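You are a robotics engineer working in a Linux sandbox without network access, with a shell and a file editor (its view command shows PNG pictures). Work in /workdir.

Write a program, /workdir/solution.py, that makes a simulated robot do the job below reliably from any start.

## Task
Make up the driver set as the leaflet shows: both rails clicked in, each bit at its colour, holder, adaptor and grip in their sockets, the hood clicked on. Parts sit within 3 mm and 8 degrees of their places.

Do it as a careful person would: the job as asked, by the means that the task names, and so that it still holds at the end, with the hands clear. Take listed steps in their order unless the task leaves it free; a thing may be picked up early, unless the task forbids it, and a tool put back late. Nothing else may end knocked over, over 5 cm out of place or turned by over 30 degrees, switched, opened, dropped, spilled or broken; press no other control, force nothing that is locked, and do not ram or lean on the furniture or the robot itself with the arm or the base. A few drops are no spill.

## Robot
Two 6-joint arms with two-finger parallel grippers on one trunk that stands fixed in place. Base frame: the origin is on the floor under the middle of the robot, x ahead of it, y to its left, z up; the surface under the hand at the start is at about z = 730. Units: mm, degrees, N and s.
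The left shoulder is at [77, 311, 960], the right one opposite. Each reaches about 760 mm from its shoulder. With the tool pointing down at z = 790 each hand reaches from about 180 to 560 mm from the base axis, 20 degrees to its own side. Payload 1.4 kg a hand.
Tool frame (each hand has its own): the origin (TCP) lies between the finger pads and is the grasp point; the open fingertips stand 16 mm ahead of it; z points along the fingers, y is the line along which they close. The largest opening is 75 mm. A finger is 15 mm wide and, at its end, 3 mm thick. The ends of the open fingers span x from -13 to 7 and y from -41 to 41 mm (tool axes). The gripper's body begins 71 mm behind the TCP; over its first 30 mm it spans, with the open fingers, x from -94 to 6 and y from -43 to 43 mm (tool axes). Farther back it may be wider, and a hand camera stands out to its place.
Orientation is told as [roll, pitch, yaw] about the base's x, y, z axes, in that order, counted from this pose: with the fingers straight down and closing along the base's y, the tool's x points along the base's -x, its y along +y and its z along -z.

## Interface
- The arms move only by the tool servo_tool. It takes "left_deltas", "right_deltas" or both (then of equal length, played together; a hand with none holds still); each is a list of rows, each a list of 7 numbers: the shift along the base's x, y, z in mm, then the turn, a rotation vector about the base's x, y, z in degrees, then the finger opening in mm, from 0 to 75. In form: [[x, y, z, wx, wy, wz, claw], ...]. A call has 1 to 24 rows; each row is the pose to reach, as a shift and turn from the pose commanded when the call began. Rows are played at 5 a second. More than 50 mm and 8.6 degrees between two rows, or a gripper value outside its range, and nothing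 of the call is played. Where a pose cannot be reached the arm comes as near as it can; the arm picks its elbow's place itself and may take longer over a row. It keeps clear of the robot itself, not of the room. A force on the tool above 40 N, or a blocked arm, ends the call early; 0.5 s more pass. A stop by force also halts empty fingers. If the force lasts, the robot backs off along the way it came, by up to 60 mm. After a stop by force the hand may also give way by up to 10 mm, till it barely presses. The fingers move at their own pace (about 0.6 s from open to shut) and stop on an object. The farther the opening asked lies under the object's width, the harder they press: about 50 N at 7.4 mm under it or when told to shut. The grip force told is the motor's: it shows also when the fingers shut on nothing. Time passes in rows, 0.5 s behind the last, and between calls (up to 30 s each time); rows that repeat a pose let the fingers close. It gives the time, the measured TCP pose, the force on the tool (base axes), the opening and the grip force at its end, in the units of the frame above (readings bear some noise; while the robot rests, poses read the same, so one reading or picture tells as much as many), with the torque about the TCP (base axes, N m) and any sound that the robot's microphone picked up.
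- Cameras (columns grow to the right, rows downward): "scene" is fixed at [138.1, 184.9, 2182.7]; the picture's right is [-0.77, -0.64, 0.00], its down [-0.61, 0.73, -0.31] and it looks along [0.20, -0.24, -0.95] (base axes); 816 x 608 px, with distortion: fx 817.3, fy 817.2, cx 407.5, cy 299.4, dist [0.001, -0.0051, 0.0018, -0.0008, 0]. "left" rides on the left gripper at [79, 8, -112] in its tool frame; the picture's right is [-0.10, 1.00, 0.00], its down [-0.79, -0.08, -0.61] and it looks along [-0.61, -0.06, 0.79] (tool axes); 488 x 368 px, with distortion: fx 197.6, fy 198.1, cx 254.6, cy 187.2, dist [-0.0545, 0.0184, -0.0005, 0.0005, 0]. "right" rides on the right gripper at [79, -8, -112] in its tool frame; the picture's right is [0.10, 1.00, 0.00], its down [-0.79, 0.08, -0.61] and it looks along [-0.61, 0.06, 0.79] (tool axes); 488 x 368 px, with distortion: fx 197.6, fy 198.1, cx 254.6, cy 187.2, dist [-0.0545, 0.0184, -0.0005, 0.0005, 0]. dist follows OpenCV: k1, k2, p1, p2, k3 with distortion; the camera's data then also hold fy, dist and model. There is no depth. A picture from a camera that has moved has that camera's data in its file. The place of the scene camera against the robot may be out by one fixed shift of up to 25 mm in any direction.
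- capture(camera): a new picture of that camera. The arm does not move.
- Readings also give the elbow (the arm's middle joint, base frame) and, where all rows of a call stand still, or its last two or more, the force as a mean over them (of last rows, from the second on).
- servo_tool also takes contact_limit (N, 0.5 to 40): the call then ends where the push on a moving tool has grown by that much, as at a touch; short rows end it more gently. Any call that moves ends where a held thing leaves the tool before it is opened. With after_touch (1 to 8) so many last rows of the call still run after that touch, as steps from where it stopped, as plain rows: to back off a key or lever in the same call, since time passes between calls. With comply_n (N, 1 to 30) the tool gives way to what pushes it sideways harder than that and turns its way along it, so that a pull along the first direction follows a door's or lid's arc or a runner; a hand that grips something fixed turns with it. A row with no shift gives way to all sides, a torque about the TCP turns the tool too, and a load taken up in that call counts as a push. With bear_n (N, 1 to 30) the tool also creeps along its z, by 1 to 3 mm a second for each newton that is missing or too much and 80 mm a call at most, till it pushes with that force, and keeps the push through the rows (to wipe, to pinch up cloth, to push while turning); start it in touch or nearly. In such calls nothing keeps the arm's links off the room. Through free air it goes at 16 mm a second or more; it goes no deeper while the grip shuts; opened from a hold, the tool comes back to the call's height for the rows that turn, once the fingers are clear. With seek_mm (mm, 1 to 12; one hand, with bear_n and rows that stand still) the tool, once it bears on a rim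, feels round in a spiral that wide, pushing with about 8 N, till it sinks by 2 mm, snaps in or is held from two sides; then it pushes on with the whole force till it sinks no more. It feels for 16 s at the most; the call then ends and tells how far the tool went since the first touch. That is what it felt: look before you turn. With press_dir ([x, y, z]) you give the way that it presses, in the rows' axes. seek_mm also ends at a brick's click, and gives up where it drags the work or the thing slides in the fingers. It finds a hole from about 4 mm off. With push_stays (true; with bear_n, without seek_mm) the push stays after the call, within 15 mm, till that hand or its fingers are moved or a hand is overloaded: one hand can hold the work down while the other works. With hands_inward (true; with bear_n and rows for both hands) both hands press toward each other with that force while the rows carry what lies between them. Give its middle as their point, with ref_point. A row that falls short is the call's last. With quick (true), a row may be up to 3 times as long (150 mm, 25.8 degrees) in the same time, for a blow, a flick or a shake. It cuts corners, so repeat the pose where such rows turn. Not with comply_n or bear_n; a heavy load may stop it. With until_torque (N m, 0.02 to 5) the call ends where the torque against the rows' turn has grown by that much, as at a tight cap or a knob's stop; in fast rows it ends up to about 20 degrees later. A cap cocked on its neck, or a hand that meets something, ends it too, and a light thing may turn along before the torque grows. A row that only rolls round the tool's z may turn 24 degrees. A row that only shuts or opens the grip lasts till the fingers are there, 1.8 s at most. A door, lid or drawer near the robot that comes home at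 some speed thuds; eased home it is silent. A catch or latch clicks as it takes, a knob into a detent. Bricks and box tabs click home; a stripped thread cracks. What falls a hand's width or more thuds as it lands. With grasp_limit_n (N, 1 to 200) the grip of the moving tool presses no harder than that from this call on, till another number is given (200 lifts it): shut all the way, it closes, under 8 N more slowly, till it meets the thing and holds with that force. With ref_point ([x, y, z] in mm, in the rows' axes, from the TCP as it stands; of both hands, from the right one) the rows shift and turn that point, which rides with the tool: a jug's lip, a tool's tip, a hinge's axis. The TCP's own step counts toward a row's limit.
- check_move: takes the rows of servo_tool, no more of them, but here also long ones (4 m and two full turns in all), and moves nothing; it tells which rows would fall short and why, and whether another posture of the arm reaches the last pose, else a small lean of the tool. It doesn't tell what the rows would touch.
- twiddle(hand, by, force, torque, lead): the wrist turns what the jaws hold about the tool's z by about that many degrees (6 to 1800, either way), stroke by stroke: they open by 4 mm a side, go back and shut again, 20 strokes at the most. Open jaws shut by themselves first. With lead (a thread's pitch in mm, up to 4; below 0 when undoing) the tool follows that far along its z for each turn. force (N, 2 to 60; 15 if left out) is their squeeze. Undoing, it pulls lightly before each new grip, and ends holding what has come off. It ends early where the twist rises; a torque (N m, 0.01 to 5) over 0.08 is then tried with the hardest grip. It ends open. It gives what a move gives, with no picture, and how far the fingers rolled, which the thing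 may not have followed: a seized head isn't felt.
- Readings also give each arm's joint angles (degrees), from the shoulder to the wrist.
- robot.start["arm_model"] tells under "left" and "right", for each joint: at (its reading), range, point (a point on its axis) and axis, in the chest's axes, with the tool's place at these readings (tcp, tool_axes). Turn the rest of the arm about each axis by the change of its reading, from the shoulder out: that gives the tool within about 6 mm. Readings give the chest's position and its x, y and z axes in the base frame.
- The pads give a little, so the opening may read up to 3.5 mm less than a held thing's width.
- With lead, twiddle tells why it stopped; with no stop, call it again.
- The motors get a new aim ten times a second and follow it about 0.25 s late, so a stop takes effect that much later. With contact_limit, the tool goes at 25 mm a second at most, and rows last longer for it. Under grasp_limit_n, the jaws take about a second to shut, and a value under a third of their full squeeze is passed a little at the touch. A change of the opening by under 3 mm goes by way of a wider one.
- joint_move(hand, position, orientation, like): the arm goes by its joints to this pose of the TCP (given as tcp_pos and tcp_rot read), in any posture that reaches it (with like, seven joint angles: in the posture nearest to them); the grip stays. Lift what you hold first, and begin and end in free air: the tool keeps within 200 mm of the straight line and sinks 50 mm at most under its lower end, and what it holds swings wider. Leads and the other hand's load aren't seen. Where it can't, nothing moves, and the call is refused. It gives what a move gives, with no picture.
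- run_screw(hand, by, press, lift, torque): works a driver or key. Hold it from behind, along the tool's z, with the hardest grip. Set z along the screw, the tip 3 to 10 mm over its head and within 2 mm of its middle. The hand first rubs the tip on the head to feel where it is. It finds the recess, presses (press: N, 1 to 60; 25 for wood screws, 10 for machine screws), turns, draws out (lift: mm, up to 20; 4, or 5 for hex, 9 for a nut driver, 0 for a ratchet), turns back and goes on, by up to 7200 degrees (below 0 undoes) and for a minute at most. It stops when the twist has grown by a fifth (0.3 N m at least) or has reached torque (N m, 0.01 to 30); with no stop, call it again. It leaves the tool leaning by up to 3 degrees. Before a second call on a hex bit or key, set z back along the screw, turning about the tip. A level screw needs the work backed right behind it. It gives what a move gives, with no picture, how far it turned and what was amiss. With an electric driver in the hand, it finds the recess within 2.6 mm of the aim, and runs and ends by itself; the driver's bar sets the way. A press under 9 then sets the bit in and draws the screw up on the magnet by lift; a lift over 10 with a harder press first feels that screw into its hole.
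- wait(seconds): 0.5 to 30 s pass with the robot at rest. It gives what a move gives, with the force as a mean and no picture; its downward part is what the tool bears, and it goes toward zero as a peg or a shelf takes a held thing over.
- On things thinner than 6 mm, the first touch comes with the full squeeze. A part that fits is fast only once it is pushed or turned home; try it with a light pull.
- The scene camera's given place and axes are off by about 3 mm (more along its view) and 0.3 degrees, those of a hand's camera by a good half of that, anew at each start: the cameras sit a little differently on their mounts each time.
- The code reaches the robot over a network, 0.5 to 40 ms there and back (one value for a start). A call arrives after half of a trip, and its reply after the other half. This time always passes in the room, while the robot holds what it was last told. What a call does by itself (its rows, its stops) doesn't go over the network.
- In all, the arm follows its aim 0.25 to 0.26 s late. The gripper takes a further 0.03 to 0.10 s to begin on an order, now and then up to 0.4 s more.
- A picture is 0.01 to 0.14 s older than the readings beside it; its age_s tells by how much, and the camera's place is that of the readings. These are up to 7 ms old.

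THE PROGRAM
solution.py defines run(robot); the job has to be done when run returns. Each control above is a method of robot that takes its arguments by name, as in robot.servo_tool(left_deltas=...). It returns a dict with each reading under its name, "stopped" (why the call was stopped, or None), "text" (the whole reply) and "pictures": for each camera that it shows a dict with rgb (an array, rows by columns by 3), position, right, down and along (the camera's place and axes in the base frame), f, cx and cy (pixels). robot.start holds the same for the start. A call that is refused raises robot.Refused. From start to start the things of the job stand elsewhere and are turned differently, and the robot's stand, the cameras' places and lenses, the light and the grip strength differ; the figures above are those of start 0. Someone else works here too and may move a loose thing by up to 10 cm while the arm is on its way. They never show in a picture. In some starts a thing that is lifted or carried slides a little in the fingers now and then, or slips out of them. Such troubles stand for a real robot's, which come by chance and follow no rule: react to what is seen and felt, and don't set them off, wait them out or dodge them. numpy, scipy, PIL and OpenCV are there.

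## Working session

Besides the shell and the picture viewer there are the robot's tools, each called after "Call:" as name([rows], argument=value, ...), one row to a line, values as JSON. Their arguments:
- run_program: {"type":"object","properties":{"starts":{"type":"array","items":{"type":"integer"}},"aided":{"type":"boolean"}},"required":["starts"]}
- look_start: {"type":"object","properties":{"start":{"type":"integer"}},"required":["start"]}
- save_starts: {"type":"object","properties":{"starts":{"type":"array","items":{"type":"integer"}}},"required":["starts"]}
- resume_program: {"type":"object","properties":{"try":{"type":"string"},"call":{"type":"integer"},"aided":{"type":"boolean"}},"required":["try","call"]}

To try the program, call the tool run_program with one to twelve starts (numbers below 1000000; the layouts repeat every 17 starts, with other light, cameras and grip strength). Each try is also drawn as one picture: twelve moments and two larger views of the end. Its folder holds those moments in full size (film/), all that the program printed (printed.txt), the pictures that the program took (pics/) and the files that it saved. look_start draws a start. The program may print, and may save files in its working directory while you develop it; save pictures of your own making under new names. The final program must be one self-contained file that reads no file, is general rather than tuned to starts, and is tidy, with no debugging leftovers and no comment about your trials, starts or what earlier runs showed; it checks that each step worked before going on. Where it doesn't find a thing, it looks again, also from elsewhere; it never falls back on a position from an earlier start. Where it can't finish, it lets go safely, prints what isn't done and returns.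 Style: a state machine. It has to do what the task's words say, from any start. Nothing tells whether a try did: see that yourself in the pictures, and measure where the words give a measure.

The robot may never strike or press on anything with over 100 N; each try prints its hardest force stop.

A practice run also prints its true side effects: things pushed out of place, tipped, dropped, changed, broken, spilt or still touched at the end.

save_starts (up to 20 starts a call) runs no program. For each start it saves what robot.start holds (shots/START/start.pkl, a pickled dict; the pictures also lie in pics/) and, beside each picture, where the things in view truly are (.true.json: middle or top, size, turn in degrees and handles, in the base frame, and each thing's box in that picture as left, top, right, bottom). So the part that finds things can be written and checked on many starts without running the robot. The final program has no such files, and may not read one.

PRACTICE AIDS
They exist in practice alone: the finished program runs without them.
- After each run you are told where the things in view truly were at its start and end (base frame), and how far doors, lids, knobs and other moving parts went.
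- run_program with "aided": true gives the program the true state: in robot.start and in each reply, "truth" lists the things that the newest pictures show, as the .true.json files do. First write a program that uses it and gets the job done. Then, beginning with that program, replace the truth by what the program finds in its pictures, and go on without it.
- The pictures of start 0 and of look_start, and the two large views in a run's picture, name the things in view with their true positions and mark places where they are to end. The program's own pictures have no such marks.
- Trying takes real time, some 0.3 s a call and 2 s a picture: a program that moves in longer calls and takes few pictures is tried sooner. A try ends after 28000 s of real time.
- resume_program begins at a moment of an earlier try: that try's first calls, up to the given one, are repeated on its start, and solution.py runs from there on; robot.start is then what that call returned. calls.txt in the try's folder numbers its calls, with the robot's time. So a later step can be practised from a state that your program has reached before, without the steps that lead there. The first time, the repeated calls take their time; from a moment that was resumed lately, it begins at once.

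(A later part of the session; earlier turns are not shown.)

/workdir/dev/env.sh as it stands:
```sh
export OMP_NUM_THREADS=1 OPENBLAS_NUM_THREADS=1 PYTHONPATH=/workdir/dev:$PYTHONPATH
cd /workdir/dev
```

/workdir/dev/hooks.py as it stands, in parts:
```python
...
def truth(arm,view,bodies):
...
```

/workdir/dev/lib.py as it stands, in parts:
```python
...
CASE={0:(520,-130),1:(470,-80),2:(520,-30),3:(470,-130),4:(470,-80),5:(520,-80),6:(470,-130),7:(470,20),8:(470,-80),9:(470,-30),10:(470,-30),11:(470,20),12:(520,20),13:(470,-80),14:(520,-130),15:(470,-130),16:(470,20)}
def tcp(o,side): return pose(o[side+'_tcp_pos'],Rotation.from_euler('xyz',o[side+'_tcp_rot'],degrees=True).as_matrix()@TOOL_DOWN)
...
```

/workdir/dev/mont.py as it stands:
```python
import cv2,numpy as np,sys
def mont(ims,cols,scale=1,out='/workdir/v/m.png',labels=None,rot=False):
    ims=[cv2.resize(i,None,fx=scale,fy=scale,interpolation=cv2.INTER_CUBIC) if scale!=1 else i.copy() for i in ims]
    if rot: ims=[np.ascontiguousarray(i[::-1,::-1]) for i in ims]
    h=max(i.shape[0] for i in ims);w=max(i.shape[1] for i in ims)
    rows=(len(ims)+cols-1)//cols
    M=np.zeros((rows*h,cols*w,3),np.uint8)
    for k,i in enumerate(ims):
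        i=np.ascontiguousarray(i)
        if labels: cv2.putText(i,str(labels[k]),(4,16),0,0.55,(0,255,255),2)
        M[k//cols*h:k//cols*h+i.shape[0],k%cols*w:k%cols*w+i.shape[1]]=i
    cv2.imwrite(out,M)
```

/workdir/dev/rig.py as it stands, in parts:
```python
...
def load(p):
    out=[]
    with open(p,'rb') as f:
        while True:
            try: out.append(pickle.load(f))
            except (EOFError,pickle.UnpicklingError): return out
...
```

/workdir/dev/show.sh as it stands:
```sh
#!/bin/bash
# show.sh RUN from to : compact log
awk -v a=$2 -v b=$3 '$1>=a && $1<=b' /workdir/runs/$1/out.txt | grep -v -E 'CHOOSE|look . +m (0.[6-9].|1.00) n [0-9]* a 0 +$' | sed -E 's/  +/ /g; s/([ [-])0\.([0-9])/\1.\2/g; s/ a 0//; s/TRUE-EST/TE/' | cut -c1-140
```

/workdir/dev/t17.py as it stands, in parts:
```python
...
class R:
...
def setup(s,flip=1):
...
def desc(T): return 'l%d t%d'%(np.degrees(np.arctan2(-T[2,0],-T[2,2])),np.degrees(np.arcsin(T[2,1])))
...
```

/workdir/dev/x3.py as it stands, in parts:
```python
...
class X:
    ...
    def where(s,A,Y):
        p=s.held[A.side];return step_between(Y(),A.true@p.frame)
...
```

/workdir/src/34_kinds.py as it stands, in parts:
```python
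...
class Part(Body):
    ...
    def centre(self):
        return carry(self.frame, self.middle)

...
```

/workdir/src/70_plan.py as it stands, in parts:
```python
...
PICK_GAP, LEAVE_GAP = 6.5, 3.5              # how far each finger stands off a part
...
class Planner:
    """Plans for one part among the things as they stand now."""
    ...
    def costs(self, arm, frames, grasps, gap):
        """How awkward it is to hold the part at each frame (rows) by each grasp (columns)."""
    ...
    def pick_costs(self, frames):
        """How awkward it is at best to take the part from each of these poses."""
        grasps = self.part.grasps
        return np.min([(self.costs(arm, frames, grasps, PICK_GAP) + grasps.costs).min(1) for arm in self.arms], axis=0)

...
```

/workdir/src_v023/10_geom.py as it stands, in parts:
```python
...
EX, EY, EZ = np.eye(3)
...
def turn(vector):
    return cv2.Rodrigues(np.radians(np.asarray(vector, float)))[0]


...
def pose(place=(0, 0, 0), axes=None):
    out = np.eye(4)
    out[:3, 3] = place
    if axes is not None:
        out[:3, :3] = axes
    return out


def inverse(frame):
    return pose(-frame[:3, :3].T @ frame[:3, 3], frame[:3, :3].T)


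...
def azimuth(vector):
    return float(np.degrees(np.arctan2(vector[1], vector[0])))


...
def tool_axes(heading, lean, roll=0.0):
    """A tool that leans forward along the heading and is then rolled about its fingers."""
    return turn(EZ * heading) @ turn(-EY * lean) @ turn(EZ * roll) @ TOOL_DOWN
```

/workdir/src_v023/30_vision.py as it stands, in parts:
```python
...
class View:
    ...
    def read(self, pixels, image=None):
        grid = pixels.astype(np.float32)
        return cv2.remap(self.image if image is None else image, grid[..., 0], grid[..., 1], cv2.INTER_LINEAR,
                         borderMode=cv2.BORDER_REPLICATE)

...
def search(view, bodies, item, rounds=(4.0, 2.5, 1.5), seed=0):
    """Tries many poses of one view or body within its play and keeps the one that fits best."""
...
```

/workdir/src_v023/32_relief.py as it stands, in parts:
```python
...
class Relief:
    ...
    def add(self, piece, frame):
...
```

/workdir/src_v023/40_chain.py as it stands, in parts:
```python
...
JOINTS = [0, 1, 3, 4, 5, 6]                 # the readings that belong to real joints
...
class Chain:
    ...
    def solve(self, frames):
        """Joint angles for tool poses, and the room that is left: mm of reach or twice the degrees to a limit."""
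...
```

```bash
cd /workdir; bash dev/show.sh 024_start14 17 62 | head -70; echo ....; bash dev/show.sh 024_start14 98 125 | head -50
```

```text
17 found rail [71.0 -27.6 6.8] [-.00 -.00 1.00] 1.18 .78 False False
17 face [-.99 .16 .00] .67 .05
17 face [.00 .00 1.00] .49 .02
17 face [-.00 .00 1.00] .73 1.59
17 face [-1.00 .02 -.00] .46 .04
17 SURVEY None None
19 found holder [-35.1 -234.9 27.0] [.00 .00 1.00] .39 .94 False True
19 found adaptor [-51.2 -131.9 22.5] [.01 -.00 1.00] 1.50 .46 False False
19 SURVEY None None
21 found hood [90.2 -203.1 30.0] [.00 .00 1.00] 1.36 .85 False False
21 SURVEY None None
23 found grip [-42.3 -355.0 25.1] [-.00 .00 1.00] .38 .91 False False
23 APPROACH rail None
23 pick right l40 t-37 False [8.7]
26 doubt rail 89.00 .76
26 found rail [208.5 16.2 -2.0] [.00 1.00 -.00] .47 .76 False False
26 face [-.00 .00 1.00] .63 .02
26 GRASP rail right
28 align [1.48 -2.3 -3.3 .44 .23 -1.18] 2.99
32 trimmed [-.03 .19 .11 .04 .39 .01]
33 align [.67 .16 .06 .15 1.5 .44] .62
33 trimmed [.47 .11 .05 .04 .38 .07]
34 floor -8.69 -.02 [-7.6 -1.5 7.8]
35 floor -.58 -.59 [-9.3 -.90 7.4]
38 shut .00 [-24.2 7.0 35.4]
38 SETBACK the jaws are empty
38 RECOVER rail right
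40 FIND rail right
40 SURVEY rail right
42 doubt rail 155.00 .59
42 SURVEY rail right
44 SURVEY rail right
46 face [-1.00 .02 -.00] .42 .06
46 SURVEY rail right
48 doubt hood 87.00 .51
48 SURVEY rail right
50 SURVEY rail right
52 SURVEY rail right
54 face [-1.00 .01 -.00] .47 .04
54 SURVEY rail right
56 SURVEY rail right
58 face [-1.00 .01 -.00] .69 .08
58 SURVEY rail right
60 SURVEY rail right
62 SURVEY rail right
....
99 FIND rail right
99 SURVEY rail right
102 found rail [220.2 70.4 -2.0] [.00 1.00 .00] .27 .74 False False
102 face [-.99 .15 -.00] .69 .06
102 face [-.00 -.00 1.00] .61 .04
102 APPROACH rail right
102 FIND rail right
102 SURVEY rail right
104 doubt rail 154.00 .56
104 SURVEY rail right
106 SURVEY rail right
108 face [-1.00 .01 -.00] .63 .04
108 SURVEY rail right
110 doubt rail 81.00 .37
110 SURVEY rail right
112 face [-1.00 .02 .00] .65 .05
112 SURVEY rail right
114 SURVEY rail right
116 face [-1.00 .01 .00] .64 .07
116 SURVEY rail right
119 SURVEY rail right
122 END cpu 174 real 501
```

```bash
cd /workdir; bash dev/show.sh 024_start48 15 125 | grep -v -E "trimmed|align" | head -90
```

```text
15 SURVEY None None
17 found rail [71.0 -27.2 7.0] [-.00 -.00 1.00] 1.04 .82 False False
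17 face [-.00 .00 1.00] .72 1.75
17 face [-1.00 .02 -.00] .46 .06
17 SURVEY None None
19 found holder [-35.2 -234.9 27.0] [.00 .00 1.00] .41 .94 False True
19 found adaptor [-55.0 -132.3 22.5] [.00 .00 1.00] 1.32 .37 False False
19 SURVEY None None
21 found hood [89.7 -202.2 30.1] [.00 .00 1.00] 1.39 .82 False False
21 SURVEY None None
23 found grip [-42.6 -355.1 25.0] [-.01 .00 1.00] .21 .86 False False
23 FIND rail None
23 SURVEY rail None
26 SURVEY rail None
29 SURVEY rail None
31 doubt hood 159.00 .60
31 face [-1.00 .02 -.00] .55 .05
31 SURVEY rail None
33 SURVEY rail None
35 SURVEY rail None
37 SURVEY rail None
39 SURVEY rail None
41 SURVEY rail None
43 SURVEY rail None
45 SURVEY rail None
47 SURVEY rail None
50 SURVEY rail None
52 found rail [-186.1 604.4 -2.0] [.00 1.00 -.00] .45 .66 False False
52 APPROACH rail None
52 pick right l19 t-15 False [37.2]
56 doubt rail 135.00 .63
56 found rail [71.6 -27.2 7.0] [-.00 -.00 1.00] 1.39 .62 False False
56 GRASP rail right
66 floor -6.68 -1.55 [-6.7 -1.5 7.8]
67 floor .00 -1.54 [-6.4 -2.7 9.3]
70 shut 15.10 [3.3 .00 19.2]
72 look r m .79 n 776 held .49 TE [-.43 1.48 -2.8] tilt 10/13
72 slid rail [-.50 -.12 3.0 -.21 .06 -.20] .49 .79 144.00 141.00
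72 CARRY rail right
72 way 8.82 [-136.0 60.0 -10.0] l19 t0 [123.6]
74 look r m .92 n 701 held .69 TE [.24 .51 -.77] tilt 3/0
74 SET_DOWN rail right
76 look r m .77 n 460 held .75 TE [.41 .69 .34] tilt 3/0
77 LET_GO rail right
81 found rail [-138.1 59.5 -3.0] [-.00 -.00 1.00] .46 .97 False False
81 face [-.00 .00 1.00] .83 1.65
81 APPROACH rail right
81 pick right l34 t0 True [113.9]
83 doubt rail 151.00 .94
83 found rail [-138.2 59.5 -3.1] [-.00 .00 1.00] .43 .94 False False
83 GRASP rail right
88 shut 14.70 [10.6 -.00 23.8]
90 look r m .90 n 619 held .60 TE [.35 2.4 .16] tilt 0/0
90 slid rail [-1.8 .28 .97 -.05 -.12 -.17] .60 .72 127.00 125.00
90 CARRY rail right
90 way 1.18 seat l36 t0 [39.3]
92 look r m .89 n 551 held .79 TE [.45 .43 -.30] tilt 1/0
93 LINE_UP rail right
94 look r m .85 n 661 held .81 TE [.33 .18 -.13] tilt 0/0
100 dip -> [-.32 -.23 6.3 -.45 .07 .43]
100 CLICK_IN rail right
102 look r m .84 n 694 held .73 TE [-.18 .53 -.13] tilt 0/0
102 push 6.80 2 .00 -> [.47 -.30 .19 -.21 .15 -.28] [2.8 .60 4.9] snap
102 LET_GO rail right
106 EXAMINE rail right
110 look l m .52 n 253 
110 doubt rail 108.00 .30
112 look l LOST m .00 n 0 a 4 
115 doubt rail 138.00 .50
115 APPROACH rail right
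115 pick left l9 t0 False [113.1]
117 doubt rail 71.00 .04
117 FIND rail left
117 SURVEY rail left
119 SURVEY rail left
121 END cpu 146 real 446
```

```bash
cd /workdir; cat > dev/t58.py <<'E'
import glob,re
for f in sorted(glob.glob('/workdir/runs/*/out.txt')):
    pick=None;found=None;state=None;fl=[]
    L=open(f).read().split('\n')
    for i,l in enumerate(L):
        if 'APPROACH' in l: state=l
        if 'found rail' in l: found=l
        if ' pick ' in l and state and 'rail' in state: pick=l; fl=[]
        if ' floor ' in l: fl.append(l.split('floor')[1].split('[')[0].strip())
        if ' shut ' in l and pick:
            m=re.search(r't(-?\d+)',pick.split('pick')[1].split(' ',2)[2])
            if m and abs(int(m.group(1)))>=12:
                nxt=[x for x in L[i+1:i+8] if 'SETBACK' in x or 'slid' in x]
                print(f.split('/')[-2],l.split()[0],pick.split('pick')[1],'|',l.split('shut')[1].split('[')[0],'|',re.sub(r' +',' ',found.split('found rail')[1])[:42] if found else '', fl[-1:], re.sub(r' +',' ',nxt[0])[:60] if nxt else '')
            pick=None
E
python3 dev/t58.py
```

```text
015_start0 31  right l42 t21 False [38.1] |  14.80  |  [173.8 -74.1 7.1] [0.00 -0.00 1.00] 1.14  [] 33 slid rail [-4.7 0.15 0.80 0.28 -2.1 0.00] 0.34 0.87
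015_start0 77  right l20 t14 False [84.7] |  13.40  |  [-130.1 63.7 -3.0] [-0.00 0.00 1.00] 0.47 [] 79 slid rail [0.17 0.32 3.0 0.51 8.7 0.03] 0.11 0.30
015_start0 206  right l42 t14 False [34.0] |  15.50  |  [174.5 -74.6 7.0] [0.00 0.00 1.00] 0.84 0 [] 208 slid rail [-3.1 -0.09 -0.79 0.11 -0.57 0.80] 0.19 0.78
015_start0 364  right l0 t36 False [5.2] |  10.50  |  [252.8 37.3 14.8] [-0.08 0.02 1.00] 0.47  [] 366 slid holder [2.2 -0.07 -3.3 0.01 -2.8 -0.20] 0.45 0.72
016_start0 36  right l42 t21 False [38.2] |  14.80  |  [173.9 -74.1 7.0] [-0.00 -0.00 1.00] 1.16 [] 38 slid rail [-1.24 -0.06 -1.38 -0.03 -0.10 0.02] 0.17 0.75
016_start0 169  right l41 t14 False [36.5] |  15.30  |  [-69.3 59.6 7.0] [-0.00 0.00 1.00] 1.42 0 [] 171 slid rail [-1.9 0.01 -2.2 0.04 0.23 0.02] 0.14 0.74
016_start1 37  left l42 t20 False [36.2] |  14.90  |  [124.2 -117.3 6.9] [0.00 -0.00 1.00] 1.41 [] 39 slid rail [-1.8 0.02 -2.0 0.03 -0.14 0.03] 0.13 0.85
020_start0 34  right l41 t20 False [38.3] |  15.00  |  [174.1 -74.2 7.0] [0.00 -0.00 1.00] 1.17  [] 36 slid rail [-1.37 0.06 -1.5 0.07 -0.09 -0.04] 0.12 0.60
020_start0 115  right l42 t14 False [36.2] |  15.10  |  [-68.8 61.4 7.0] [0.00 -0.00 1.00] 1.42 0 [] 117 slid rail [-1.8 -0.06 -2.0 -0.10 0.02 -0.18] 0.12 0.79
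020_start1 37  right l19 t26 False [24.9] |  14.90  |  [124.2 -117.4 7.0] [0.00 0.00 1.00] 1.40  [] 
020_start1 104  right l19 t14 False [47.0] |  14.90  |  [-68.9 20.1 7.0] [0.00 0.00 1.00] 1.44 0. [] 
020_start13 54  left l27 t14 False [39.3] |  15.00  |  [108.0 121.1 7.0] [0.00 0.00 1.00] 1.47 0 [] 56 slid rail [-1.25 -0.08 -2.2 -0.19 0.18 -0.29] 0.24 0.87
020_start8 37  right l27 t14 False [43.3] |  15.10  |  [185.8 67.8 3.8] [0.04 0.72 0.70] 1.34 0. [] 39 slid rail [-1.9 -0.24 -3.8 -0.17 -0.04 -0.20] 0.20 0.82
020_start8 130  right l27 t-42 False [85.5] |  0.00  |  [181.9 38.6 8.8] [-0.09 0.73 0.67] 0.71 0 [] 130 SETBACK the jaws are empty
020_start8 146  right l-2 t39 False [18.6] |  0.00  |  [181.9 46.7 8.4] [0.04 0.77 0.63] 0.96 0. [] 146 SETBACK the jaws are empty
020_start8 176  left l36 t22 False [13.0] |  10.60  |  [187.8 50.2 6.5] [0.07 -0.38 0.92] 1.30 0 [] 178 slid red bit [0.41 -0.10 1.19 -0.07 0.00 0.02] 0.50 0.61
021_start12 49  left l20 t-29 False [7.0] |  14.80  |  [169.1 84.1 7.0] [0.00 0.00 1.00] 1.00 0. [] 51 slid rail [-0.79 0.05 -2.4 0.05 -0.04 0.10] 0.50 0.63 122
021_start14 55  right l35 t-39 False [11.1] |  0.00  |  [205.0 19.5 -2.1] [0.00 1.00 -0.00] 0.50  [] 55 SETBACK the jaws are empty
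021_start15 45  right l15 t34 False [52.9] |  0.00  |  [192.6 -26.6 4.0] [-0.09 -0.34 0.94] 0.37 [] 45 SETBACK the jaws are empty
021_start15 56  right l20 t29 False [22.6] |  13.20  |  [208.6 -23.4 -1.9] [-0.00 1.00 -0.00] 0.3 [] 58 slid rail [-0.69 -0.15 -2.0 -0.11 0.04 -0.11] 0.33 0.62 8
021_start5 155  right l-11 t-30 False [19.9] |  15.10  |  [147.1 -156.1 7.0] [0.00 -0.00 1.00] 1.39 [] 157 slid rail [-0.37 0.44 -3.9 0.01 1.9 0.52] 0.40 0.67 177.
021_start7 37  right l41 t-20 False [23.7] |  14.90  |  [174.3 55.5 7.0] [0.00 -0.00 1.00] 0.94 0 [] 39 slid rail [-5.3 0.05 -5.8 -0.09 0.02 -0.14] 0.16 0.55 86.
021_start7 97  right l19 t-14 False [28.5] |  15.20  |  [150.6 -126.4 7.0] [-0.00 0.00 1.00] 1.20 [] 99 slid rail [-0.71 -0.19 -2.0 -0.13 0.11 -0.02] 0.34 0.67 1
021_start8 42  right l34 t-30 False [23.2] |  13.00  |  [202.8 59.0 -2.0] [-0.00 1.00 0.00] 0.64  [] 44 slid rail [-10.0 0.26 -14.7 0.07 0.01 -0.11] 0.23 0.65 52
021_start8 66  right l22 t-17 False [125.5] |  13.00  |  [-55.4 66.6 9.7] [0.04 -0.95 -0.30] 1.34  [] 71 slid rail [-1.5 -0.06 -3.9 0.02 -0.01 0.37] 0.61 0.77 78.
022_start15 77  right l13 t37 False [53.4] |  0.00  |  [192.3 -26.2 4.6] [0.09 0.33 0.94] 0.26 0 [] 77 SETBACK the jaws are empty
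022_start15 97  right l20 t32 False [29.1] |  13.20  |  [209.3 -22.7 -1.9] [-0.00 1.00 0.00] 0.39 ['-0.19'] 99 slid rail [2.5 -0.47 7.1 -0.19 -0.01 -0.28] 0.30 0.57 73.
022_start31 55  right l34 t-38 False [9.3] |  12.90  |  [208.5 16.8 -1.8] [-0.00 1.00 0.00] 0.44  ['0.18'] 59 slid rail [1.15 0.24 1.7 0.09 -0.00 0.07] 0.37 0.50 34.00
022_start8 38  right l28 t15 False [40.8] |  15.20  |  [135.2 -37.6 6.9] [0.00 0.00 1.00] 1.35 0 ['-0.21'] 40 slid rail [-1.7 0.17 0.00 -0.01 0.11 -0.22] 0.40 0.83 137
022_start8 127  right l35 t-29 False [18.8] |  13.00  |  [202.9 59.2 -2.0] [-0.00 -1.00 0.00] 0.56 ['-0.20'] 
023_start10 84  right l20 t-20 False [48.5] |  15.30  |  [149.1 -163.5 7.0] [-0.00 0.00 1.00] 1.46 ['-0.10 -2.58'] 
023_start12 52  left l20 t-31 False [15.1] |  17.70  |  [169.1 83.4 7.0] [0.00 -0.00 1.00] 0.95 0 ['0.00 -3.19'] 53 SETBACK stopped in row 9 (left hand): the held thing left
023_start16 39  left l34 t21 False [35.7] |  15.10  |  [160.3 27.1 6.9] [0.00 0.00 1.00] 0.86 0. ['-0.11 -2.31'] 41 slid rail [0.43 -0.06 1.6 0.13 0.22 -0.06] 0.76 0.88 113.
023_start3 72  right l40 t-20 False [27.5] |  15.10  |  [148.1 163.0 7.0] [0.00 0.00 1.00] 1.44 0 ['-0.10 -2.37'] 74 slid rail [1.32 -0.05 1.47 -0.07 0.36 0.06] 0.20 0.57 104
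024_start1 80  right l27 t14 False [38.3] |  15.20  |  [123.9 -117.0 7.1] [-0.00 0.00 1.00] 1.31 ['-0.30 -2.92'] 
024_start12 92  left l19 t-31 False [25.9] |  13.20  |  [157.3 88.4 8.1] [0.00 -1.00 0.00] 1.15 0 ['0.00 -3.26'] 94 slid rail [0.48 -0.04 1.07 -0.09 -1.49 0.13] 0.44 0.57 72
024_start14 38  right l40 t-37 False [8.7] |  0.00  |  [208.5 16.2 -2.0] [0.00 1.00 -0.00] 0.47  ['-0.58 -0.59'] 38 SETBACK the jaws are empty
024_start15 67  right l22 t37 False [51.2] |  0.00  |  [192.0 -27.4 2.6] [0.08 0.45 0.89] 0.38 0 ['-1.21 1.45'] 67 SETBACK the jaws are empty
024_start15 81  right l20 t29 False [22.0] |  15.20  |  [208.2 -19.6 -3.1] [0.00 0.00 1.00] 0.36  ['-0.30 -2.91'] 83 slid rail [-0.15 0.36 4.5 0.17 0.68 0.13] 0.37 0.61 145.0
024_start29 93  left l20 t-31 False [13.9] |  17.70  |  [169.9 82.5 7.3] [0.00 0.00 1.00] 0.88 0. ['0.07 -2.68'] 94 SETBACK stopped in row 12 (left hand): the held thing lef
024_start48 70  right l19 t-15 False [37.2] |  15.10  |  [71.6 -27.2 7.0] [-0.00 -0.00 1.00] 1.39  ['0.00 -1.54'] 72 slid rail [-0.50 -0.12 3.0 -0.21 0.06 -0.20] 0.49 0.79 14
```

```bash
cd /workdir; cat dev/hooks.py; cat dev/t57.py; cat src/40_chain.py | sed -n 1,82p
```

```text
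import pickle,os,time,numpy as np
from rig import Rig,Replay
S=dict(out=None,rig=None,shots=None,t0=time.time(),quiet=False)
def fmt(a):
    if isinstance(a,np.ndarray): return '['+' '.join('%.1f'%x if abs(x)>=1.5 else '%.2f'%x for x in a.ravel())+']'
    if isinstance(a,(float,np.floating)): return '%.2f'%a
    return str(a)
LIMIT=eval(open('/workdir/dev/limit.txt').read())
def halt():
    if S['out'] is None: return False
    r=S['rig'];return S.get('setbacks',0)>=LIMIT['setbacks'] or r.n>LIMIT['calls'] or time.time()-S['t0']>LIMIT['real'] or os.path.exists('/workdir/STOP')
def log(*a):
    if a and a[0]=='SETBACK': S['setbacks']=S.get('setbacks',0)+1
    if S['quiet']: return
    r=S['rig'];line=('%d '%r.n if r else '')+' '.join(fmt(x) for x in a)
    if S['out']: print(line,file=S['out'],flush=True)
    else: print(line)
def wrap(robot):
    if isinstance(robot,Replay): S['rig']=robot;return robot
    S['rig']=Rig(robot);S['out']=open('out.txt','w');S['shots']=open('shots.pkl','wb');return S['rig']
def shot(arm,view,bodies,placed):
    if S['out'] or S.get('verbose'): log('  look',arm.side[0],'LOST' if not placed else '','m',view.match,'n',int(view.seen),'a',view.attempt,('held %.2f'%arm.load.match) if arm.load is not None else '',truth(arm,view,bodies))
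    if S['shots']:
        pickle.dump(dict(n=S['rig'].n,side=arm.side,frame=view.frame,mount=view.mount,opening=arm.opening,placed=placed,prior=arm.true,fixed=[b.frame for b in bodies[:3]],parts=[(b.name,b.frame,b.on_hand,b.used,b.seen,b.match) for b in bodies[4:]]),S['shots']);S['shots'].flush()
def finish(): log('END cpu %.0f real %.0f'%(time.process_time(),time.time()-S['t0']))

TN={'rail':'bit rail','holder':'silver bit holder','adaptor':'gold socket adaptor','grip':'stubby grip','hood':'clear hood'}
def truth(arm,view,bodies):
    T=getattr(S['rig'],'last',{}).get('truth') or [];p=arm.load
    for t in T:
        if t['name']=='driver set board': S['board']=np.array(t['centre'])-(40,0,2)
    if p is None or 'board' not in S: return ''
    f=view.frame@p.frame;c=f[:3,:3]@p.middle+f[:3,3]-bodies[0].frame[:3,3];c=bodies[0].frame[:3,:3].T@c+S['board']
    E=[(np.array(t['centre'])-c,t) for t in T if t['name']==TN.get(p.name,p.name.replace(' bit',' collar bit'))]
    if not E: return ''
    e,t=min(E,key=lambda x:np.linalg.norm(x[0]));return 'TRUE-EST '+fmt(e)+' tilt %s/%.0f'%(t.get('tilt',0),np.degrees(np.arccos(min(f[2,2],1))))
from lib import *
from rig import load
C=load(f'/workdir/runs/{sys.argv[1]}/calls.pkl');side=sys.argv[4]
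for n in range(int(sys.argv[2]),int(sys.argv[3])):
    c=C[n];o=c[2];rows=c[1].get(side+'_deltas')
    print(n,c[0][:7],len(rows) if rows else '',np.array(rows[-1][:3]).round() if rows else '',o.get(side+'_tcp_pos'),o.get(side+'_contact_force'),o.get(side+'_joint angles'),o.get('heard',''))


# ---------------------------------------------------------------------------------------------
# Kinematics
# ---------------------------------------------------------------------------------------------

JOINTS = [0, 1, 3, 4, 5, 6]                 # the readings that belong to real joints
LEAST_FOLD = np.radians(19.0)               # an arm that is stretched farther can't be steered


def wrapped(angle):
    return (angle + 180) % 360 - 180


class Chain:
    """Kinematics of one arm: a swivel, three parallel joints and two wrist joints whose axes meet."""

    def __init__(self, start, side):
        model = start["arm_model"][side]
        chest = pose(start["chest position"], Rotation.from_matrix(np.array(start["chest axes"]).T).as_matrix())
        self.zero = np.array(model["at"])[JOINTS]
        self.low, self.high = np.array(model["range"])[JOINTS].T
        self.points = carry(chest, np.array(model["point"])[JOINTS])
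        self.axes = unit(np.array(model["axis"])[JOINTS] @ chest[:3, :3].T)
        self.crosses = np.array([np.cross(np.eye(3), axis) for axis in self.axes])
        self.tool = chest @ pose(model["tcp"], Rotation.from_matrix(np.array(model["tool_axes"]).T).as_matrix())
        self.shoulder = self.points[0]

        self.plain = np.r_[self.zero[:4], 90.0, self.zero[5]]
        tool, axes, points = self.links(self.plain)
        wrist = points[5] + axes[5] * ((points[4] - points[5]) @ axes[5])
        self.wrist = carry(inverse(tool), wrist)
        self.outward = np.cross(axes[1], EZ)
        self.bones = np.diff((np.vstack([self.shoulder, points[1:4], wrist]) @ np.c_[self.outward, EZ]) @ [1, 1j])
        self.gimbal = Rotation.from_matrix(np.c_[axes[4], axes[1], np.cross(axes[4], axes[1])]).as_matrix()
        self.from_gimbal = tool[:3, :3].T @ self.gimbal
        self.senses = np.sign([axes[0, 2], axes[5] @ self.gimbal[:, 2]])

    def links(self, angles):
        """The tool's pose, and each joint's axis and a point on it."""
        bend = np.radians(np.asarray(angles, float) - self.zero)[..., None, None]
        steps = np.zeros(bend.shape[:-2] + (4, 4))
        steps[..., :3, :3] = (np.eye(3) + np.sin(bend) * self.crosses
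                              + (1 - np.cos(bend)) * (self.crosses @ self.crosses))
        steps[..., :3, 3] = self.points - np.einsum("...jab,jb->...ja", steps[..., :3, :3], self.points)
        steps[..., 3, 3] = 1
        for k in range(1, 6):
            steps[..., k, :, :] = steps[..., k - 1, :, :] @ steps[..., k, :, :]
        axes = np.einsum("...jab,jb->...ja", steps[..., :3, :3], self.axes)
        points = np.einsum("...jab,jb->...ja", steps[..., :3, :3], self.points) + steps[..., :3, 3]
        return steps[..., 5, :, :] @ self.tool, axes, points

    def forward(self, angles):
        return self.links(angles)[0]

    def rates(self, angles, point=None):
        """How a point of the tool moves (mm) and turns (degrees) for a degree of each joint."""
        tool, axes, points = self.links(angles)
        point = tool[:3, 3] if point is None else point
        return np.vstack([np.radians(np.cross(axes, point - points)).T, axes.T])

    def solve(self, frames):
        """Joint angles for tool poses, and the room that is left: mm of reach or twice the degrees to a limit."""
        frames = np.asarray(frames, float)
        flat = frames.reshape(-1, 4, 4)
        wrist = flat[:, :3, :3] @ self.wrist + flat[:, :3, 3] - self.shoulder
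        swing = np.arctan2(wrist[:, 1], wrist[:, 0]) - np.radians(azimuth(self.outward))
        back = Rotation.from_rotvec(-swing[:, None] * EZ).as_matrix()
        rest = self.gimbal.T @ back @ flat[:, :3, :3] @ self.from_gimbal
        pitch = np.arctan2(rest[:, 0, 2], rest[:, 2, 2])
        side, roll = -np.arcsin(np.clip(rest[:, 1, 2], -1, 1)), np.arctan2(rest[:, 1, 0], rest[:, 1, 1])
        stub, upper, fore, hand = self.bones
        span = np.hypot(wrist[:, 0], wrist[:, 1]) + 1j * wrist[:, 2] - stub - hand * np.exp(-1j * pitch)
        cosine = (abs(span) ** 2 - abs(upper) ** 2 - abs(fore) ** 2) / abs(2 * upper * fore)
        fold = np.arccos(np.clip(cosine, -1, np.cos(LEAST_FOLD)))
        lift = np.angle(span) - np.angle(abs(upper) + abs(fore) * np.exp(-1j * fold))
        first, second = np.angle(upper) - lift, np.angle(fore) - (lift - fold)
        bends = np.c_[swing * self.senses[0], first, second - first, pitch - second, side, roll * self.senses[1]]
        angles = wrapped(self.plain + np.degrees(bends))
        room = np.minimum(abs(abs(upper) + abs(fore) * np.exp(1j * LEAST_FOLD)) - abs(span),
                          2 * np.minimum(angles - self.low, self.high - angles).min(1))
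        return angles.reshape(frames.shape[:-2] + (6,)), room.reshape(frames.shape[:-2])
```

```bash
cd /workdir; cat dev/t56.py; cat dev/t17.py | head -40; cat dev/lib.py | head -50
```

```text
from t17 import *
for s in eval(sys.argv[1]):
    B,arms=setup(s);o=''
    for p in B.parts[:2]:
        t0=time.time();P=Planner(B,arms,p);k=P.stroke();o+=' | %s now %.1f '%(carry(inverse(B.board.frame),p.centre).round(),P.pick_costs(p.frame[None])[0])
        if k:
            o+='%s %s %s room %d'%(k[0].side,desc(p.frame@k[1]),k[2][:2],k[0].solve(p.frame@k[1])[1]);p.frame=shifted(p.frame,k[2]);r=P.pick()
            o+=' -> %.1f %s %s (%.1fs)'%(P.pick_costs(p.frame[None])[0],r and desc(p.frame@r[1][0]),r and r[1][3],time.time()-t0)
    print(s,o)
B,arms=setup(12);p=B.parts[0]
for at in ((215,50),(225,0),(215,-20)):
    p.frame=pose(B.on_board(*at,-10),turn(90*EZ));p.strokes=0;o=''
    for _ in range(3):
        P=Planner(B,arms,p);k=P.stroke();o+=' | %.1f'%P.pick_costs(p.frame[None])[0]
        if not k: break
        o+=' %s %s %s'%(k[0].side,desc(p.frame@k[1]),k[2][:2]);p.frame=shifted(p.frame,k[2]);p.strokes+=1
    print(at,o)
# plans on the true layouts
from lib import *
from t7 import truth
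import hooks;hooks.S['quiet']=True
TN={'rail':'bit rail','holder':'silver bit holder','adaptor':'gold socket adaptor','grip':'stubby grip','hood':'clear hood'}
def tname(p): return TN.get(p.name,p.name.replace(' bit',' collar bit'))
class R:
    def __init__(s,st): s.start=st
def setup(s,flip=1):
    st=pickle.load(open(f'/workdir/shots/{s}/start.pkl','rb'));B=Bench();c=CASE[s]+(740,);T=truth(s)
    B.board.frame=B.case.frame=pose(c);lf=[t for t in T if 'leaf' in t['name']];B.leaflet.frame=pose((c[0]+225,c[1],730));B.ground=Relief(B.board,[B.board,B.case,B.leaflet])
    for p in B.parts:
        t=[t for t in T if t['name']==tname(p)]
        if not t: print('no',p.name);continue
        t=t[0];T.remove(t);tilt=t.get('tilt',0)
        ax=turn(EZ*t['yaw'])@(turn(EX*tilt*(flip if tilt>45 else 1)) if isinstance(p,Block) else turn(EY*tilt))
        if 0<tilt<45 and ax[0,2]<0: ax=turn(EZ*t['yaw'])@turn(-EX*tilt)
        p.frame=pose(np.array(t['centre'])-ax@p.middle,ax);p.found=True;p.keyed=bool(p.lead_in) and p.name!='adaptor'
        if p.keyed: p.frame=pose(p.frame[:3,3],turn(-90*EZ))
    return B,[Arm(R(st),k) for k in('left','right')]
def desc(T): return 'l%d t%d'%(np.degrees(np.arctan2(-T[2,0],-T[2,2])),np.degrees(np.arcsin(T[2,1])))
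if __name__=='__main__':
  for s in eval(sys.argv[1]):
    B,arms=setup(s,int(sys.argv[2]) if len(sys.argv)>2 else 1);out=[];t0=time.time()
    for p in B.parts:
        if p.frame is None: continue
        o=p.name[:3]+':'
        for k in range(5):
            P=Planner(B,arms,p);r=P.pick()
            if not r: o+='NO PICK';break
            arm,g=r;T=p.frame@g[0];c=P.way.cost
            for a in arms: a.parked=a is not arm
            p.frame=p.squared(inverse(g[0]));p.on_hand=True
            w=P.delivery(arm,g[3])
            if not w: o+='NO DELIV';break
            U=w.release@inverse(p.frame)
            o+=('%s%d'%(arm.side[0].upper(),c))+('(%s r%d>%s r%d)'%(desc(T),arm.solve(T)[1],desc(U),arm.solve(U)[1]) if c>7 else '');p.on_hand=False
            if w.rest is None: p.frame=w.release;p.seated=True;break
            p.frame=w.rest;o+='@%d,%d '%tuple(w.rest[:2,3]-CASE[s])
        out.append(o)
import glob,pickle,json,sys,time,os
for _f in sorted(glob.glob('/workdir/src/*.py')): exec(compile(open(_f).read(),_f,'exec'))
from mont import mont
np.set_printoptions(precision=2,suppress=True,linewidth=180)
CASE={0:(520,-130),1:(470,-80),2:(520,-30),3:(470,-130),4:(470,-80),5:(520,-80),6:(470,-130),7:(470,20),8:(470,-80),9:(470,-30),10:(470,-30),11:(470,20),12:(520,20),13:(470,-80),14:(520,-130),15:(470,-130),16:(470,20)}
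def tcp(o,side): return pose(o[side+'_tcp_pos'],Rotation.from_euler('xyz',o[side+'_tcp_rot'],degrees=True).as_matrix()@TOOL_DOWN)
def overlay(view,bodies,scale=3,crop=None,rot=True,gamma=0.8):
    im=(255*(view.image/255)**gamma).astype(np.uint8)[:,:,::-1]
    im=cv2.resize(im,None,fx=scale,fy=scale,interpolation=cv2.INTER_CUBIC)
    e=Edges(view,bodies)
    if len(e.local):
        off,al=e.match(view,2.)
        for p,o,a in zip(e.pixels,off,al):
            c=(0,255,0) if a>.55 and abs(o)<.5 else (0,255,255) if a>.55 and abs(o)<1 else (0,0,255)
            cv2.circle(im,tuple(np.round(((p+.5)*scale-.5)*4).astype(int)),4,c,-1,cv2.LINE_AA,2)
    if crop is not None:
        x0,y0,x1,y1=[max(0,int(v*scale)) for v in crop];im=im[y0:y1,x0:x1]
    return np.ascontiguousarray(im[::-1,::-1] if rot else im)
```

```bash
. /workdir/dev/env.sh; grep -n "def tool_axes" -A8 ../src/10_geom.py; cat > t59.py <<'E'
from t17 import *
for s in (12,14,8,7,1,0,16,3,5):
    B,arms=setup(s)
    T=truth(s)
    for p in B.parts[:2]:
        c=p.centre;ax=p.frame[:3,0]
        P=Planner(B,arms,p)
        if P.pick_costs(p.frame[None])[0]<7: continue
        print(s,c.round(),'yaw %.0f'%azimuth(ax),'leaf',[ (np.round(t['centre']),t['yaw']) for t in T if 'leaf' in t['name']])
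        for psi in (0,10,20,30):
            best=[]
            for sg in (1,-1):
              for arm in arms:
                for along in (0,18,-18,33,-33):
                  for heading in (0,180):
                    for lean in range(-40,44,4):
                      ts=np.arange(-44,45,1.)
                      base=pose(c+ax*along+EZ*10,turn(EZ*(azimuth(ax)+sg*psi)))
                      tools=np.array([base@pose((0,-6*np.sign(t),0),turn(EX*t)@tool_axes(heading,lean)) for t in ts])
                      room=arm.solve(tools)[1]
                      if (room>5).any():
                        k=np.where(room>5,np.abs(ts),99).argmin();best.append((abs(ts[k]),-room[k].round(),arm.side,along,lean))
            print('   psi',psi,min(best),min(b for b in best if abs(b[3])<20))
E
python3 t59.py
```

```text
92:def tool_axes(heading, lean, roll=0.0):
93-    """A tool that leans forward along the heading and is then rolled about its fingers."""
94-    return turn(EZ * heading) @ turn(-EY * lean) @ turn(EZ * roll) @ TOOL_DOWN
12 [689. 104. 747.] yaw -113 leaf []
   psi 0 (np.float64(31.0), np.float64(-6.0), 'left', 18, 16) (np.float64(31.0), np.float64(-6.0), 'left', 18, 16)
   psi 10 (np.float64(28.0), np.float64(-7.0), 'left', -33, 40) (np.float64(28.0), np.float64(-7.0), 'left', -18, 40)
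   psi 20 (np.float64(24.0), np.float64(-8.0), 'left', -18, 40) (np.float64(24.0), np.float64(-8.0), 'left', -18, 40)
   psi 30 (np.float64(17.0), np.float64(-5.0), 'left', 33, -40) (np.float64(20.0), np.float64(-7.0), 'left', 0, 40)
14 [ 728. -113.  738.] yaw -99 leaf []
   psi 0 (np.float64(32.0), np.float64(-6.0), 'right', 33, 40) (np.float64(34.0), np.float64(-7.0), 'right', 18, 40)
   psi 10 (np.float64(28.0), np.float64(-5.0), 'right', 33, -32) (np.float64(30.0), np.float64(-6.0), 'right', 18, -36)
   psi 20 (np.float64(27.0), np.float64(-6.0), 'right', 33, 40) (np.float64(29.0), np.float64(-5.0), 'right', 18, 40)
   psi 30 (np.float64(27.0), np.float64(-6.0), 'right', 33, 40) (np.float64(30.0), np.float64(-6.0), 'right', 18, 40)
8 [673. -21. 738.] yaw -92 leaf []
   psi 0 (np.float64(25.0), np.float64(-8.0), 'right', 33, 40) (np.float64(26.0), np.float64(-6.0), 'right', 18, 40)
   psi 10 (np.float64(21.0), np.float64(-7.0), 'right', 33, 40) (np.float64(23.0), np.float64(-7.0), 'right', 18, 40)
   psi 20 (np.float64(18.0), np.float64(-6.0), 'right', 33, 40) (np.float64(20.0), np.float64(-6.0), 'right', 18, 40)
   psi 30 (np.float64(16.0), np.float64(-6.0), 'right', 33, 40) (np.float64(19.0), np.float64(-6.0), 'right', 18, 40)
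7 [644.  75. 747.] yaw 66 leaf []
   psi 0 (np.float64(20.0), np.float64(-7.0), 'right', -33, 40) (np.float64(23.0), np.float64(-6.0), 'left', -18, 12)
   psi 10 (np.float64(19.0), np.float64(-6.0), 'left', 33, 40) (np.float64(20.0), np.float64(-8.0), 'left', 18, 40)
   psi 20 (np.float64(14.0), np.float64(-6.0), 'left', 33, -40) (np.float64(15.0), np.float64(-8.0), 'left', 18, 40)
   psi 30 (np.float64(7.0), np.float64(-7.0), 'left', -18, -40) (np.float64(7.0), np.float64(-7.0), 'left', -18, -40)
1 [645. -58. 747.] yaw 115 leaf []
   psi 0 (np.float64(15.0), np.float64(-6.0), 'left', 33, 40) (np.float64(22.0), np.float64(-7.0), 'left', 18, 40)
   psi 10 (np.float64(15.0), np.float64(-6.0), 'left', 33, 40) (np.float64(22.0), np.float64(-7.0), 'right', -18, 36)
   psi 20 (np.float64(17.0), np.float64(-8.0), 'right', -33, 40) (np.float64(17.0), np.float64(-7.0), 'right', -18, 40)
   psi 30 (np.float64(9.0), np.float64(-5.0), 'right', 0, -36) (np.float64(9.0), np.float64(-5.0), 'right', 0, -36)
5 [ 667. -236.  747.] yaw -88 leaf []
   psi 0 (np.float64(19.0), np.float64(-6.0), 'right', -18, 24) (np.float64(19.0), np.float64(-6.0), 'right', -18, 24)
   psi 10 (np.float64(15.0), np.float64(-7.0), 'right', -33, 40) (np.float64(15.0), np.float64(-6.0), 'right', -18, 40)
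   psi 20 (np.float64(7.0), np.float64(-5.0), 'right', -33, -40) (np.float64(8.0), np.float64(-5.0), 'right', -18, -40)
   psi 30 (np.float64(1.0), np.float64(-6.0), 'right', 18, -36) (np.float64(1.0), np.float64(-6.0), 'right', 18, -36)
```

```bash
. /workdir/dev/env.sh; python3 t57.py 024_start14 24 40 right; cat > t60.py <<'E'
from t17 import *
for s in (14,12,8):
    B,arms=setup(s);p=B.parts[0] if B.parts[0].centre[0]>B.parts[1].centre[0] else B.parts[1]
    P=Planner(B,arms,p);g=p.grasps
    for arm in arms:
        c=P.costs(arm,p.frame[None],g,PICK_GAP)[0]
        tot=c+g.costs;seen=set()
        for k in np.argsort(tot)[:60]:
            if np.isfinite(tot[k]):
                T=p.frame@g.tools[k];d=desc(T).split()[1]
                if d in seen: continue
                seen.add(d)
                print(s,arm.side,desc(T),'along %.0f'%g.tools[k][0,3],'room %.1f'%arm.solve(T)[1],'%.1f+%.1f'%(c[k],g.costs[k]),T[:3,3].round(),arm.solve(T)[0].round())
E
python3 t60.py; python3 -c "
from t17 import *
B,arms=setup(14);c=arms[1].chain;print(np.abs(c.bones),c.low,c.high,c.wrist,c.shoulder)"
```

```text
24 servo_t 24 [255. 302.  -5.] [713.4, -149.0, 847.2] [-11.6, -2.0, 1.2] [9.7, 66.9, 0.0, 44.2, 25.7, 62.6, -74.6] 
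25 servo_t 2 [-1. -4.  6.] [713.6, -149.3, 847.6] [-6.5, -0.9, 0.3] [9.6, 66.8, 0.0, 44.3, 25.6, 62.5, -74.7] 
26 capture   None None None 
27 servo_t 15 [  1.  -1. -94.] [717.0, -147.6, 755.5] [-3.8, -0.1, 0.9] [9.9, 76.3, 0.0, 47.0, 12.9, 63.3, -75.0] 
28 capture   None None None 
29 servo_t 4 [ 0. -4. -6.] [719.9, -149.2, 757.1] [3.7, -0.1, 1.1] [10.0, 76.0, 0.0, 48.0, 10.9, 64.2, -74.0] 
30 servo_t 4 [-1. -0. -4.] [717.4, -150.0, 750.8] [-4.6, -0.5, 2.2] [9.9, 75.9, 0.0, 49.7, 8.9, 64.2, -73.1] 
31 servo_t 2 [2. 1. 2.] [718.2, -149.8, 751.5] [-5.8, -0.4, 1.3] [9.9, 76.0, 0.0, 49.7, 8.7, 64.2, -73.1] 
32 servo_t 4 [ 0. -0.  0.] [718.6, -149.9, 752.0] [-3.1, -0.4, 1.6] [9.9, 75.9, 0.0, 49.8, 8.6, 64.1, -74.0] 
33 capture   None None None 
34 servo_t 6 [-28.  -6. -54.] [718.7, -150.3, 743.2] [-7.6, -1.5, 7.8] [9.9, 77.1, 0.0, 49.5, 7.8, 64.2, -73.9] 
35 servo_t 3 [-0.  0. -2.] [719.3, -150.1, 742.6] [-9.3, -0.9, 7.4] [9.9, 77.3, 0.0, 49.2, 7.6, 64.2, -73.9] 
36 servo_t 6 [ 7. -2. -2.] [724.9, -150.4, 740.0] [-7.7, -0.8, 7.1] [9.6, 81.0, 0.0, 41.3, 13.3, 63.4, -74.1] 
37 servo_t 5 [-1.  5. 19.] [719.7, -148.5, 736.8] [8.1, 1.2, 2.4] [9.9, 79.5, 0.0, 45.4, 10.4, 63.5, -73.9] 
38 servo_t 1 [0. 0. 0.] [715.1, -149.8, 730.5] [2.1, 0.2, 2.6] [9.9, 79.5, 0.0, 46.2, 10.9, 63.6, -73.7] 
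39 servo_t 1 [0. 0. 0.] [723.4, -150.8, 737.9] [3.3, 1.1, 2.6] [9.8, 79.4, 0.0, 46.0, 8.7, 64.2, -74.0] 
14 right l35 t-34 along 24 room 12.5 3.7+8.1 [ 715. -136.  752.] [ 12.  77.  45.  14.  69. -71.]
14 right l35 t-37 along 15 room 18.5 2.8+9.7 [ 716. -127.  752.] [ 13.  76.  50.   8.  70. -71.]
14 right l41 t-31 along 40 room 10.4 5.5+8.1 [ 714. -152.  752.] [  9.  78.  44.  16.  60. -73.]
14 right l-12 t37 along 20 room 15.5 4.4+10.2 [ 715. -131.  752.] [ 11.  77.  48.  16.  91. 106.]
14 right l-12 t34 along 35 room 10.8 5.5+9.4 [ 714. -146.  752.] [  9.  78.  44.  21.  89. 105.]
14 right l41 t-28 along 40 room 0.5 14.5+7.2 [ 715. -152.  752.] [  8.  82.  33.  25.  59. -72.]
14 right l-12 t31 along 35 room 0.8 14.3+8.1 [ 715. -146.  752.] [  9.  82.  34.  30.  88. 105.]
12 left l20 t-31 along 3 room 12.0 3.5+9.8 [679. 104. 763.] [ 18.  74.  45.  28. 107.  86.]
12 left l10 t31 along 7 room 9.7 4.5+9.9 [678. 101. 762.] [ 19.  74.  43.  31.  78. -94.]
12 left l20 t-28 along 12 room 0.2 13.5+7.0 [677.  96. 762.] [ 19.  79.  33.  38. 108.  87.]
8 left l35 t35 along -24 room 15.4 3.2+8.1 [665.   4. 752.] [ 24.  76.  48.  12.  69. -70.]
8 left l40 t32 along -25 room 9.8 5.1+6.8 [666.   5. 752.] [ 22.  78.  43.  15.  62. -70.]
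8 left l35 t38 along -15 room 21.2 2.6+9.7 [663.  -5. 752.] [ 26.  75.  52.   6.  71. -71.]
8 left l-11 t-35 along -35 room 14.1 4.5+9.4 [665.  14. 752.] [ 21.  77.  47.  20.  90. 106.]
8 left l-11 t-38 along -20 room 18.3 4.0+10.2 [664.  -1. 752.] [ 23.  76.  50.  15.  91. 107.]
8 left l41 t29 along -40 room 4.5 9.0+7.2 [667.  20. 752.] [ 21.  80.  38.  22.  60. -71.]
8 left l-11 t-32 along -35 room 4.1 10.0+8.1 [666.  14. 752.] [ 21.  80.  38.  28.  89. 106.]
8 right l41 t-32 along 16 room 26.0 2.6+6.4 [665. -37. 752.] [ 20.  73.  55.   8.  63. -69.]
8 right l41 t-29 along 16 room 16.5 3.6+5.5 [665. -37. 752.] [ 20.  75.  49.  15.  62. -68.]
8 right l35 t-35 along 15 room 30.8 1.8+7.7 [663. -36. 752.] [ 22.  71.  58.   6.  71. -69.]
8 right l41 t-25 along 25 room 9.6 5.2+5.1 [666. -46. 751.] [ 19.  77.  43.  21.  60. -69.]
8 right l-12 t32 along 20 room 17.9 4.0+6.8 [664. -41. 752.] [ 20.  74.  50.  22.  90. 108.]
8 right l28 t-38 along 14 room 32.4 1.5+9.7 [662. -35. 752.] [ 25.  71.  59.   5.  80. -69.]
8 right l-12 t35 along 11 room 19.1 4.1+7.7 [664. -32. 752.] [ 21.  73.  54.  16.  91. 108.]
8 right l-12 t29 along 35 room 13.0 4.7+7.2 [665. -56. 752.] [ 18.  76.  46.  27.  88. 107.]
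[ 45.52 263.99 252.32  73.96] [-148.  -88.    2.  -88.    2. -118.] [173. 118. 175.  88. 178. 118.] [ -43.93   -0.02 -166.37] [  59.78 -299.92  919.  ]
```

```bash
. /workdir/dev/env.sh; cat > t61.py <<'E'
from t17 import *
from rig import load
def shots(run):
    f=open(f'/workdir/runs/{run}/shots.pkl','rb');out=[]
    while True:
        try: out.append(pickle.load(f))
        except EOFError: return out
for run in sys.argv[1:]:
    s=int(run.split('start')[1]);C=load(f'/workdir/runs/{run}/calls.pkl');B,arms=setup(s%17)
    for sh in shots(run):
        if not sh['placed']: continue
        side=sh['side'];arm=arms[side=='right']
        o=[c[2] for c in C[:sh['n']] if side+'_joint angles' in c[2]]
        if not o: continue
        q=np.array(o[-1][side+'_joint angles'])[JOINTS]
        if q[2]>54 or sh['frame'][2,3]>800: continue
        T=pose(CASE[s%17]+(740,))@inverse(sh['fixed'][0])@sh['frame'];R=tcp(o[-1],side)
        qt,room=arm.chain.solve(T)
        print(run,sh['n'],q,'true-read q',(qt-q).round(1),'room true %.1f read %.1f'%(room,arm.chain.solve(R)[1]),desc(T),desc(R),(T[:3,3]-R[:3,3]).round(0),'brd',(sh['fixed'][0][:3,3]-(CASE[s%17]+(740,))).round())
E
python3 t61.py 024_start14 022_start31 021_start14 024_start12 024_start29 022_start8 | cut -c1-200
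```

```text
024_start14 28 [  9.9  76.3  47.   12.9  63.3 -75. ] true-read q [-0.5 -5.4 10.9 -8.8 -1.9  0.5] room true 30.7 read 14.1 l40 t-38 l37 t-35 [-7. -2. 12.] brd [12. -9.  0.]
024_start14 33 [  9.9  75.9  49.8   8.6  64.1 -74. ] true-read q [-0.6 -5.  10.  -8.2 -1.9  0.5] room true 34.0 read 18.0 l41 t-39 l37 t-37 [-6. -3. 13.] brd [12. -9.  0.]
022_start31 41 [ 11.4  80.6  38.7  18.4  70.  -74.2] true-read q [ -0.4  -7.4  14.9 -11.   -1.7   0.5] room true 23.7 read 4.7 l34 t-38 l31 t-35 [-8. -1. 12.] brd [-7. -3.  0.]
022_start31 47 [ 11.3  79.9  42.2  13.6  70.4 -74.4] true-read q [ -0.3  -6.4  12.9 -10.   -1.7   0.5] room true 26.2 read 8.5 l35 t-40 l31 t-37 [-7. -1. 12.] brd [-7. -3.  0.]
022_start31 160 [ 19.6  63.5  53.9  57.   65.7 -69.8] true-read q [-0.1 -5.5  9.9 -8.7 -1.2  1.4] room true 41.4 read 24.2 l27 t0 l24 t2 [-2.  3.  5.] brd [-7. -3.  0.]
021_start14 31 [ 15.   81.9  34.4  17.7  74.1 -72.7] true-read q [ -0.3  -8.   16.5 -12.3  -2.1   0.9] room true 19.8 read 1.2 l34 t-41 l30 t-39 [-8.  1. 12.] brd [12. -9.  0.]
021_start14 40 [ 14.9  84.   35.2  13.8  74.4 -71.6] true-read q [ -0.2  -8.   16.4 -11.6  -2.6   0.1] room true 20.8 read 1.6 l35 t-41 l31 t-39 [-10.   1.  12.] brd [12. -9.  0.]
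021_start14 49 [ 14.9  83.1  38.8   8.   75.  -70.3] true-read q [ -0.3  -7.2  14.6 -10.9  -2.4   0.2] room true 23.5 read 5.0 l37 t-44 l33 t-41 [-9.  1. 13.] brd [12. -9.  0.]
024_start29 83 [ 17.5  72.7  43.6  29.8 105.1  87.4] true-read q [ 1.1  0.5 -1.1  1.2  2.3 -2. ] room true 9.0 read 10.0 l20 t-31 l16 t-33 [-4. -4. -1.] brd [-15.  -4.   0.]
024_start29 88 [ 17.5  72.8  43.8  29.9 105.8  88.8] true-read q [ 1.   0.5 -1.2  1.1  2.4 -2. ] room true 9.2 read 10.9 l20 t-31 l16 t-33 [-3. -4. -2.] brd [-15.  -4.   0.]
024_start29 111 [ 22.2  77.9  53.8  -7.2  91.5 -86.3] true-read q [ 0.4  0.8 -1.9  2.1  1.5 -1.7] room true 21.1 read 24.3 l0 t54 l3 t55 [ 1. -0. -1.] brd [-15.  -4.   0.]
022_start8 118 [ 20.5  74.5  46.1  18.2  67.1 -69.8] true-read q [-0.   2.2 -4.2  3.8 -0.   0.3] room true 8.4 read 12.7 l35 t-29 l35 t-31 [-1. -2. -6.] brd [ 1. -7.  0.]
022_start8 122 [ 20.5  74.5  47.1  17.   67.5 -70.1] true-read q [-0.1  2.2 -4.3  4.  -0.1  0.4] room true 9.4 read 14.1 l34 t-29 l35 t-31 [-1. -2. -7.] brd [ 1. -7.  0.]
```

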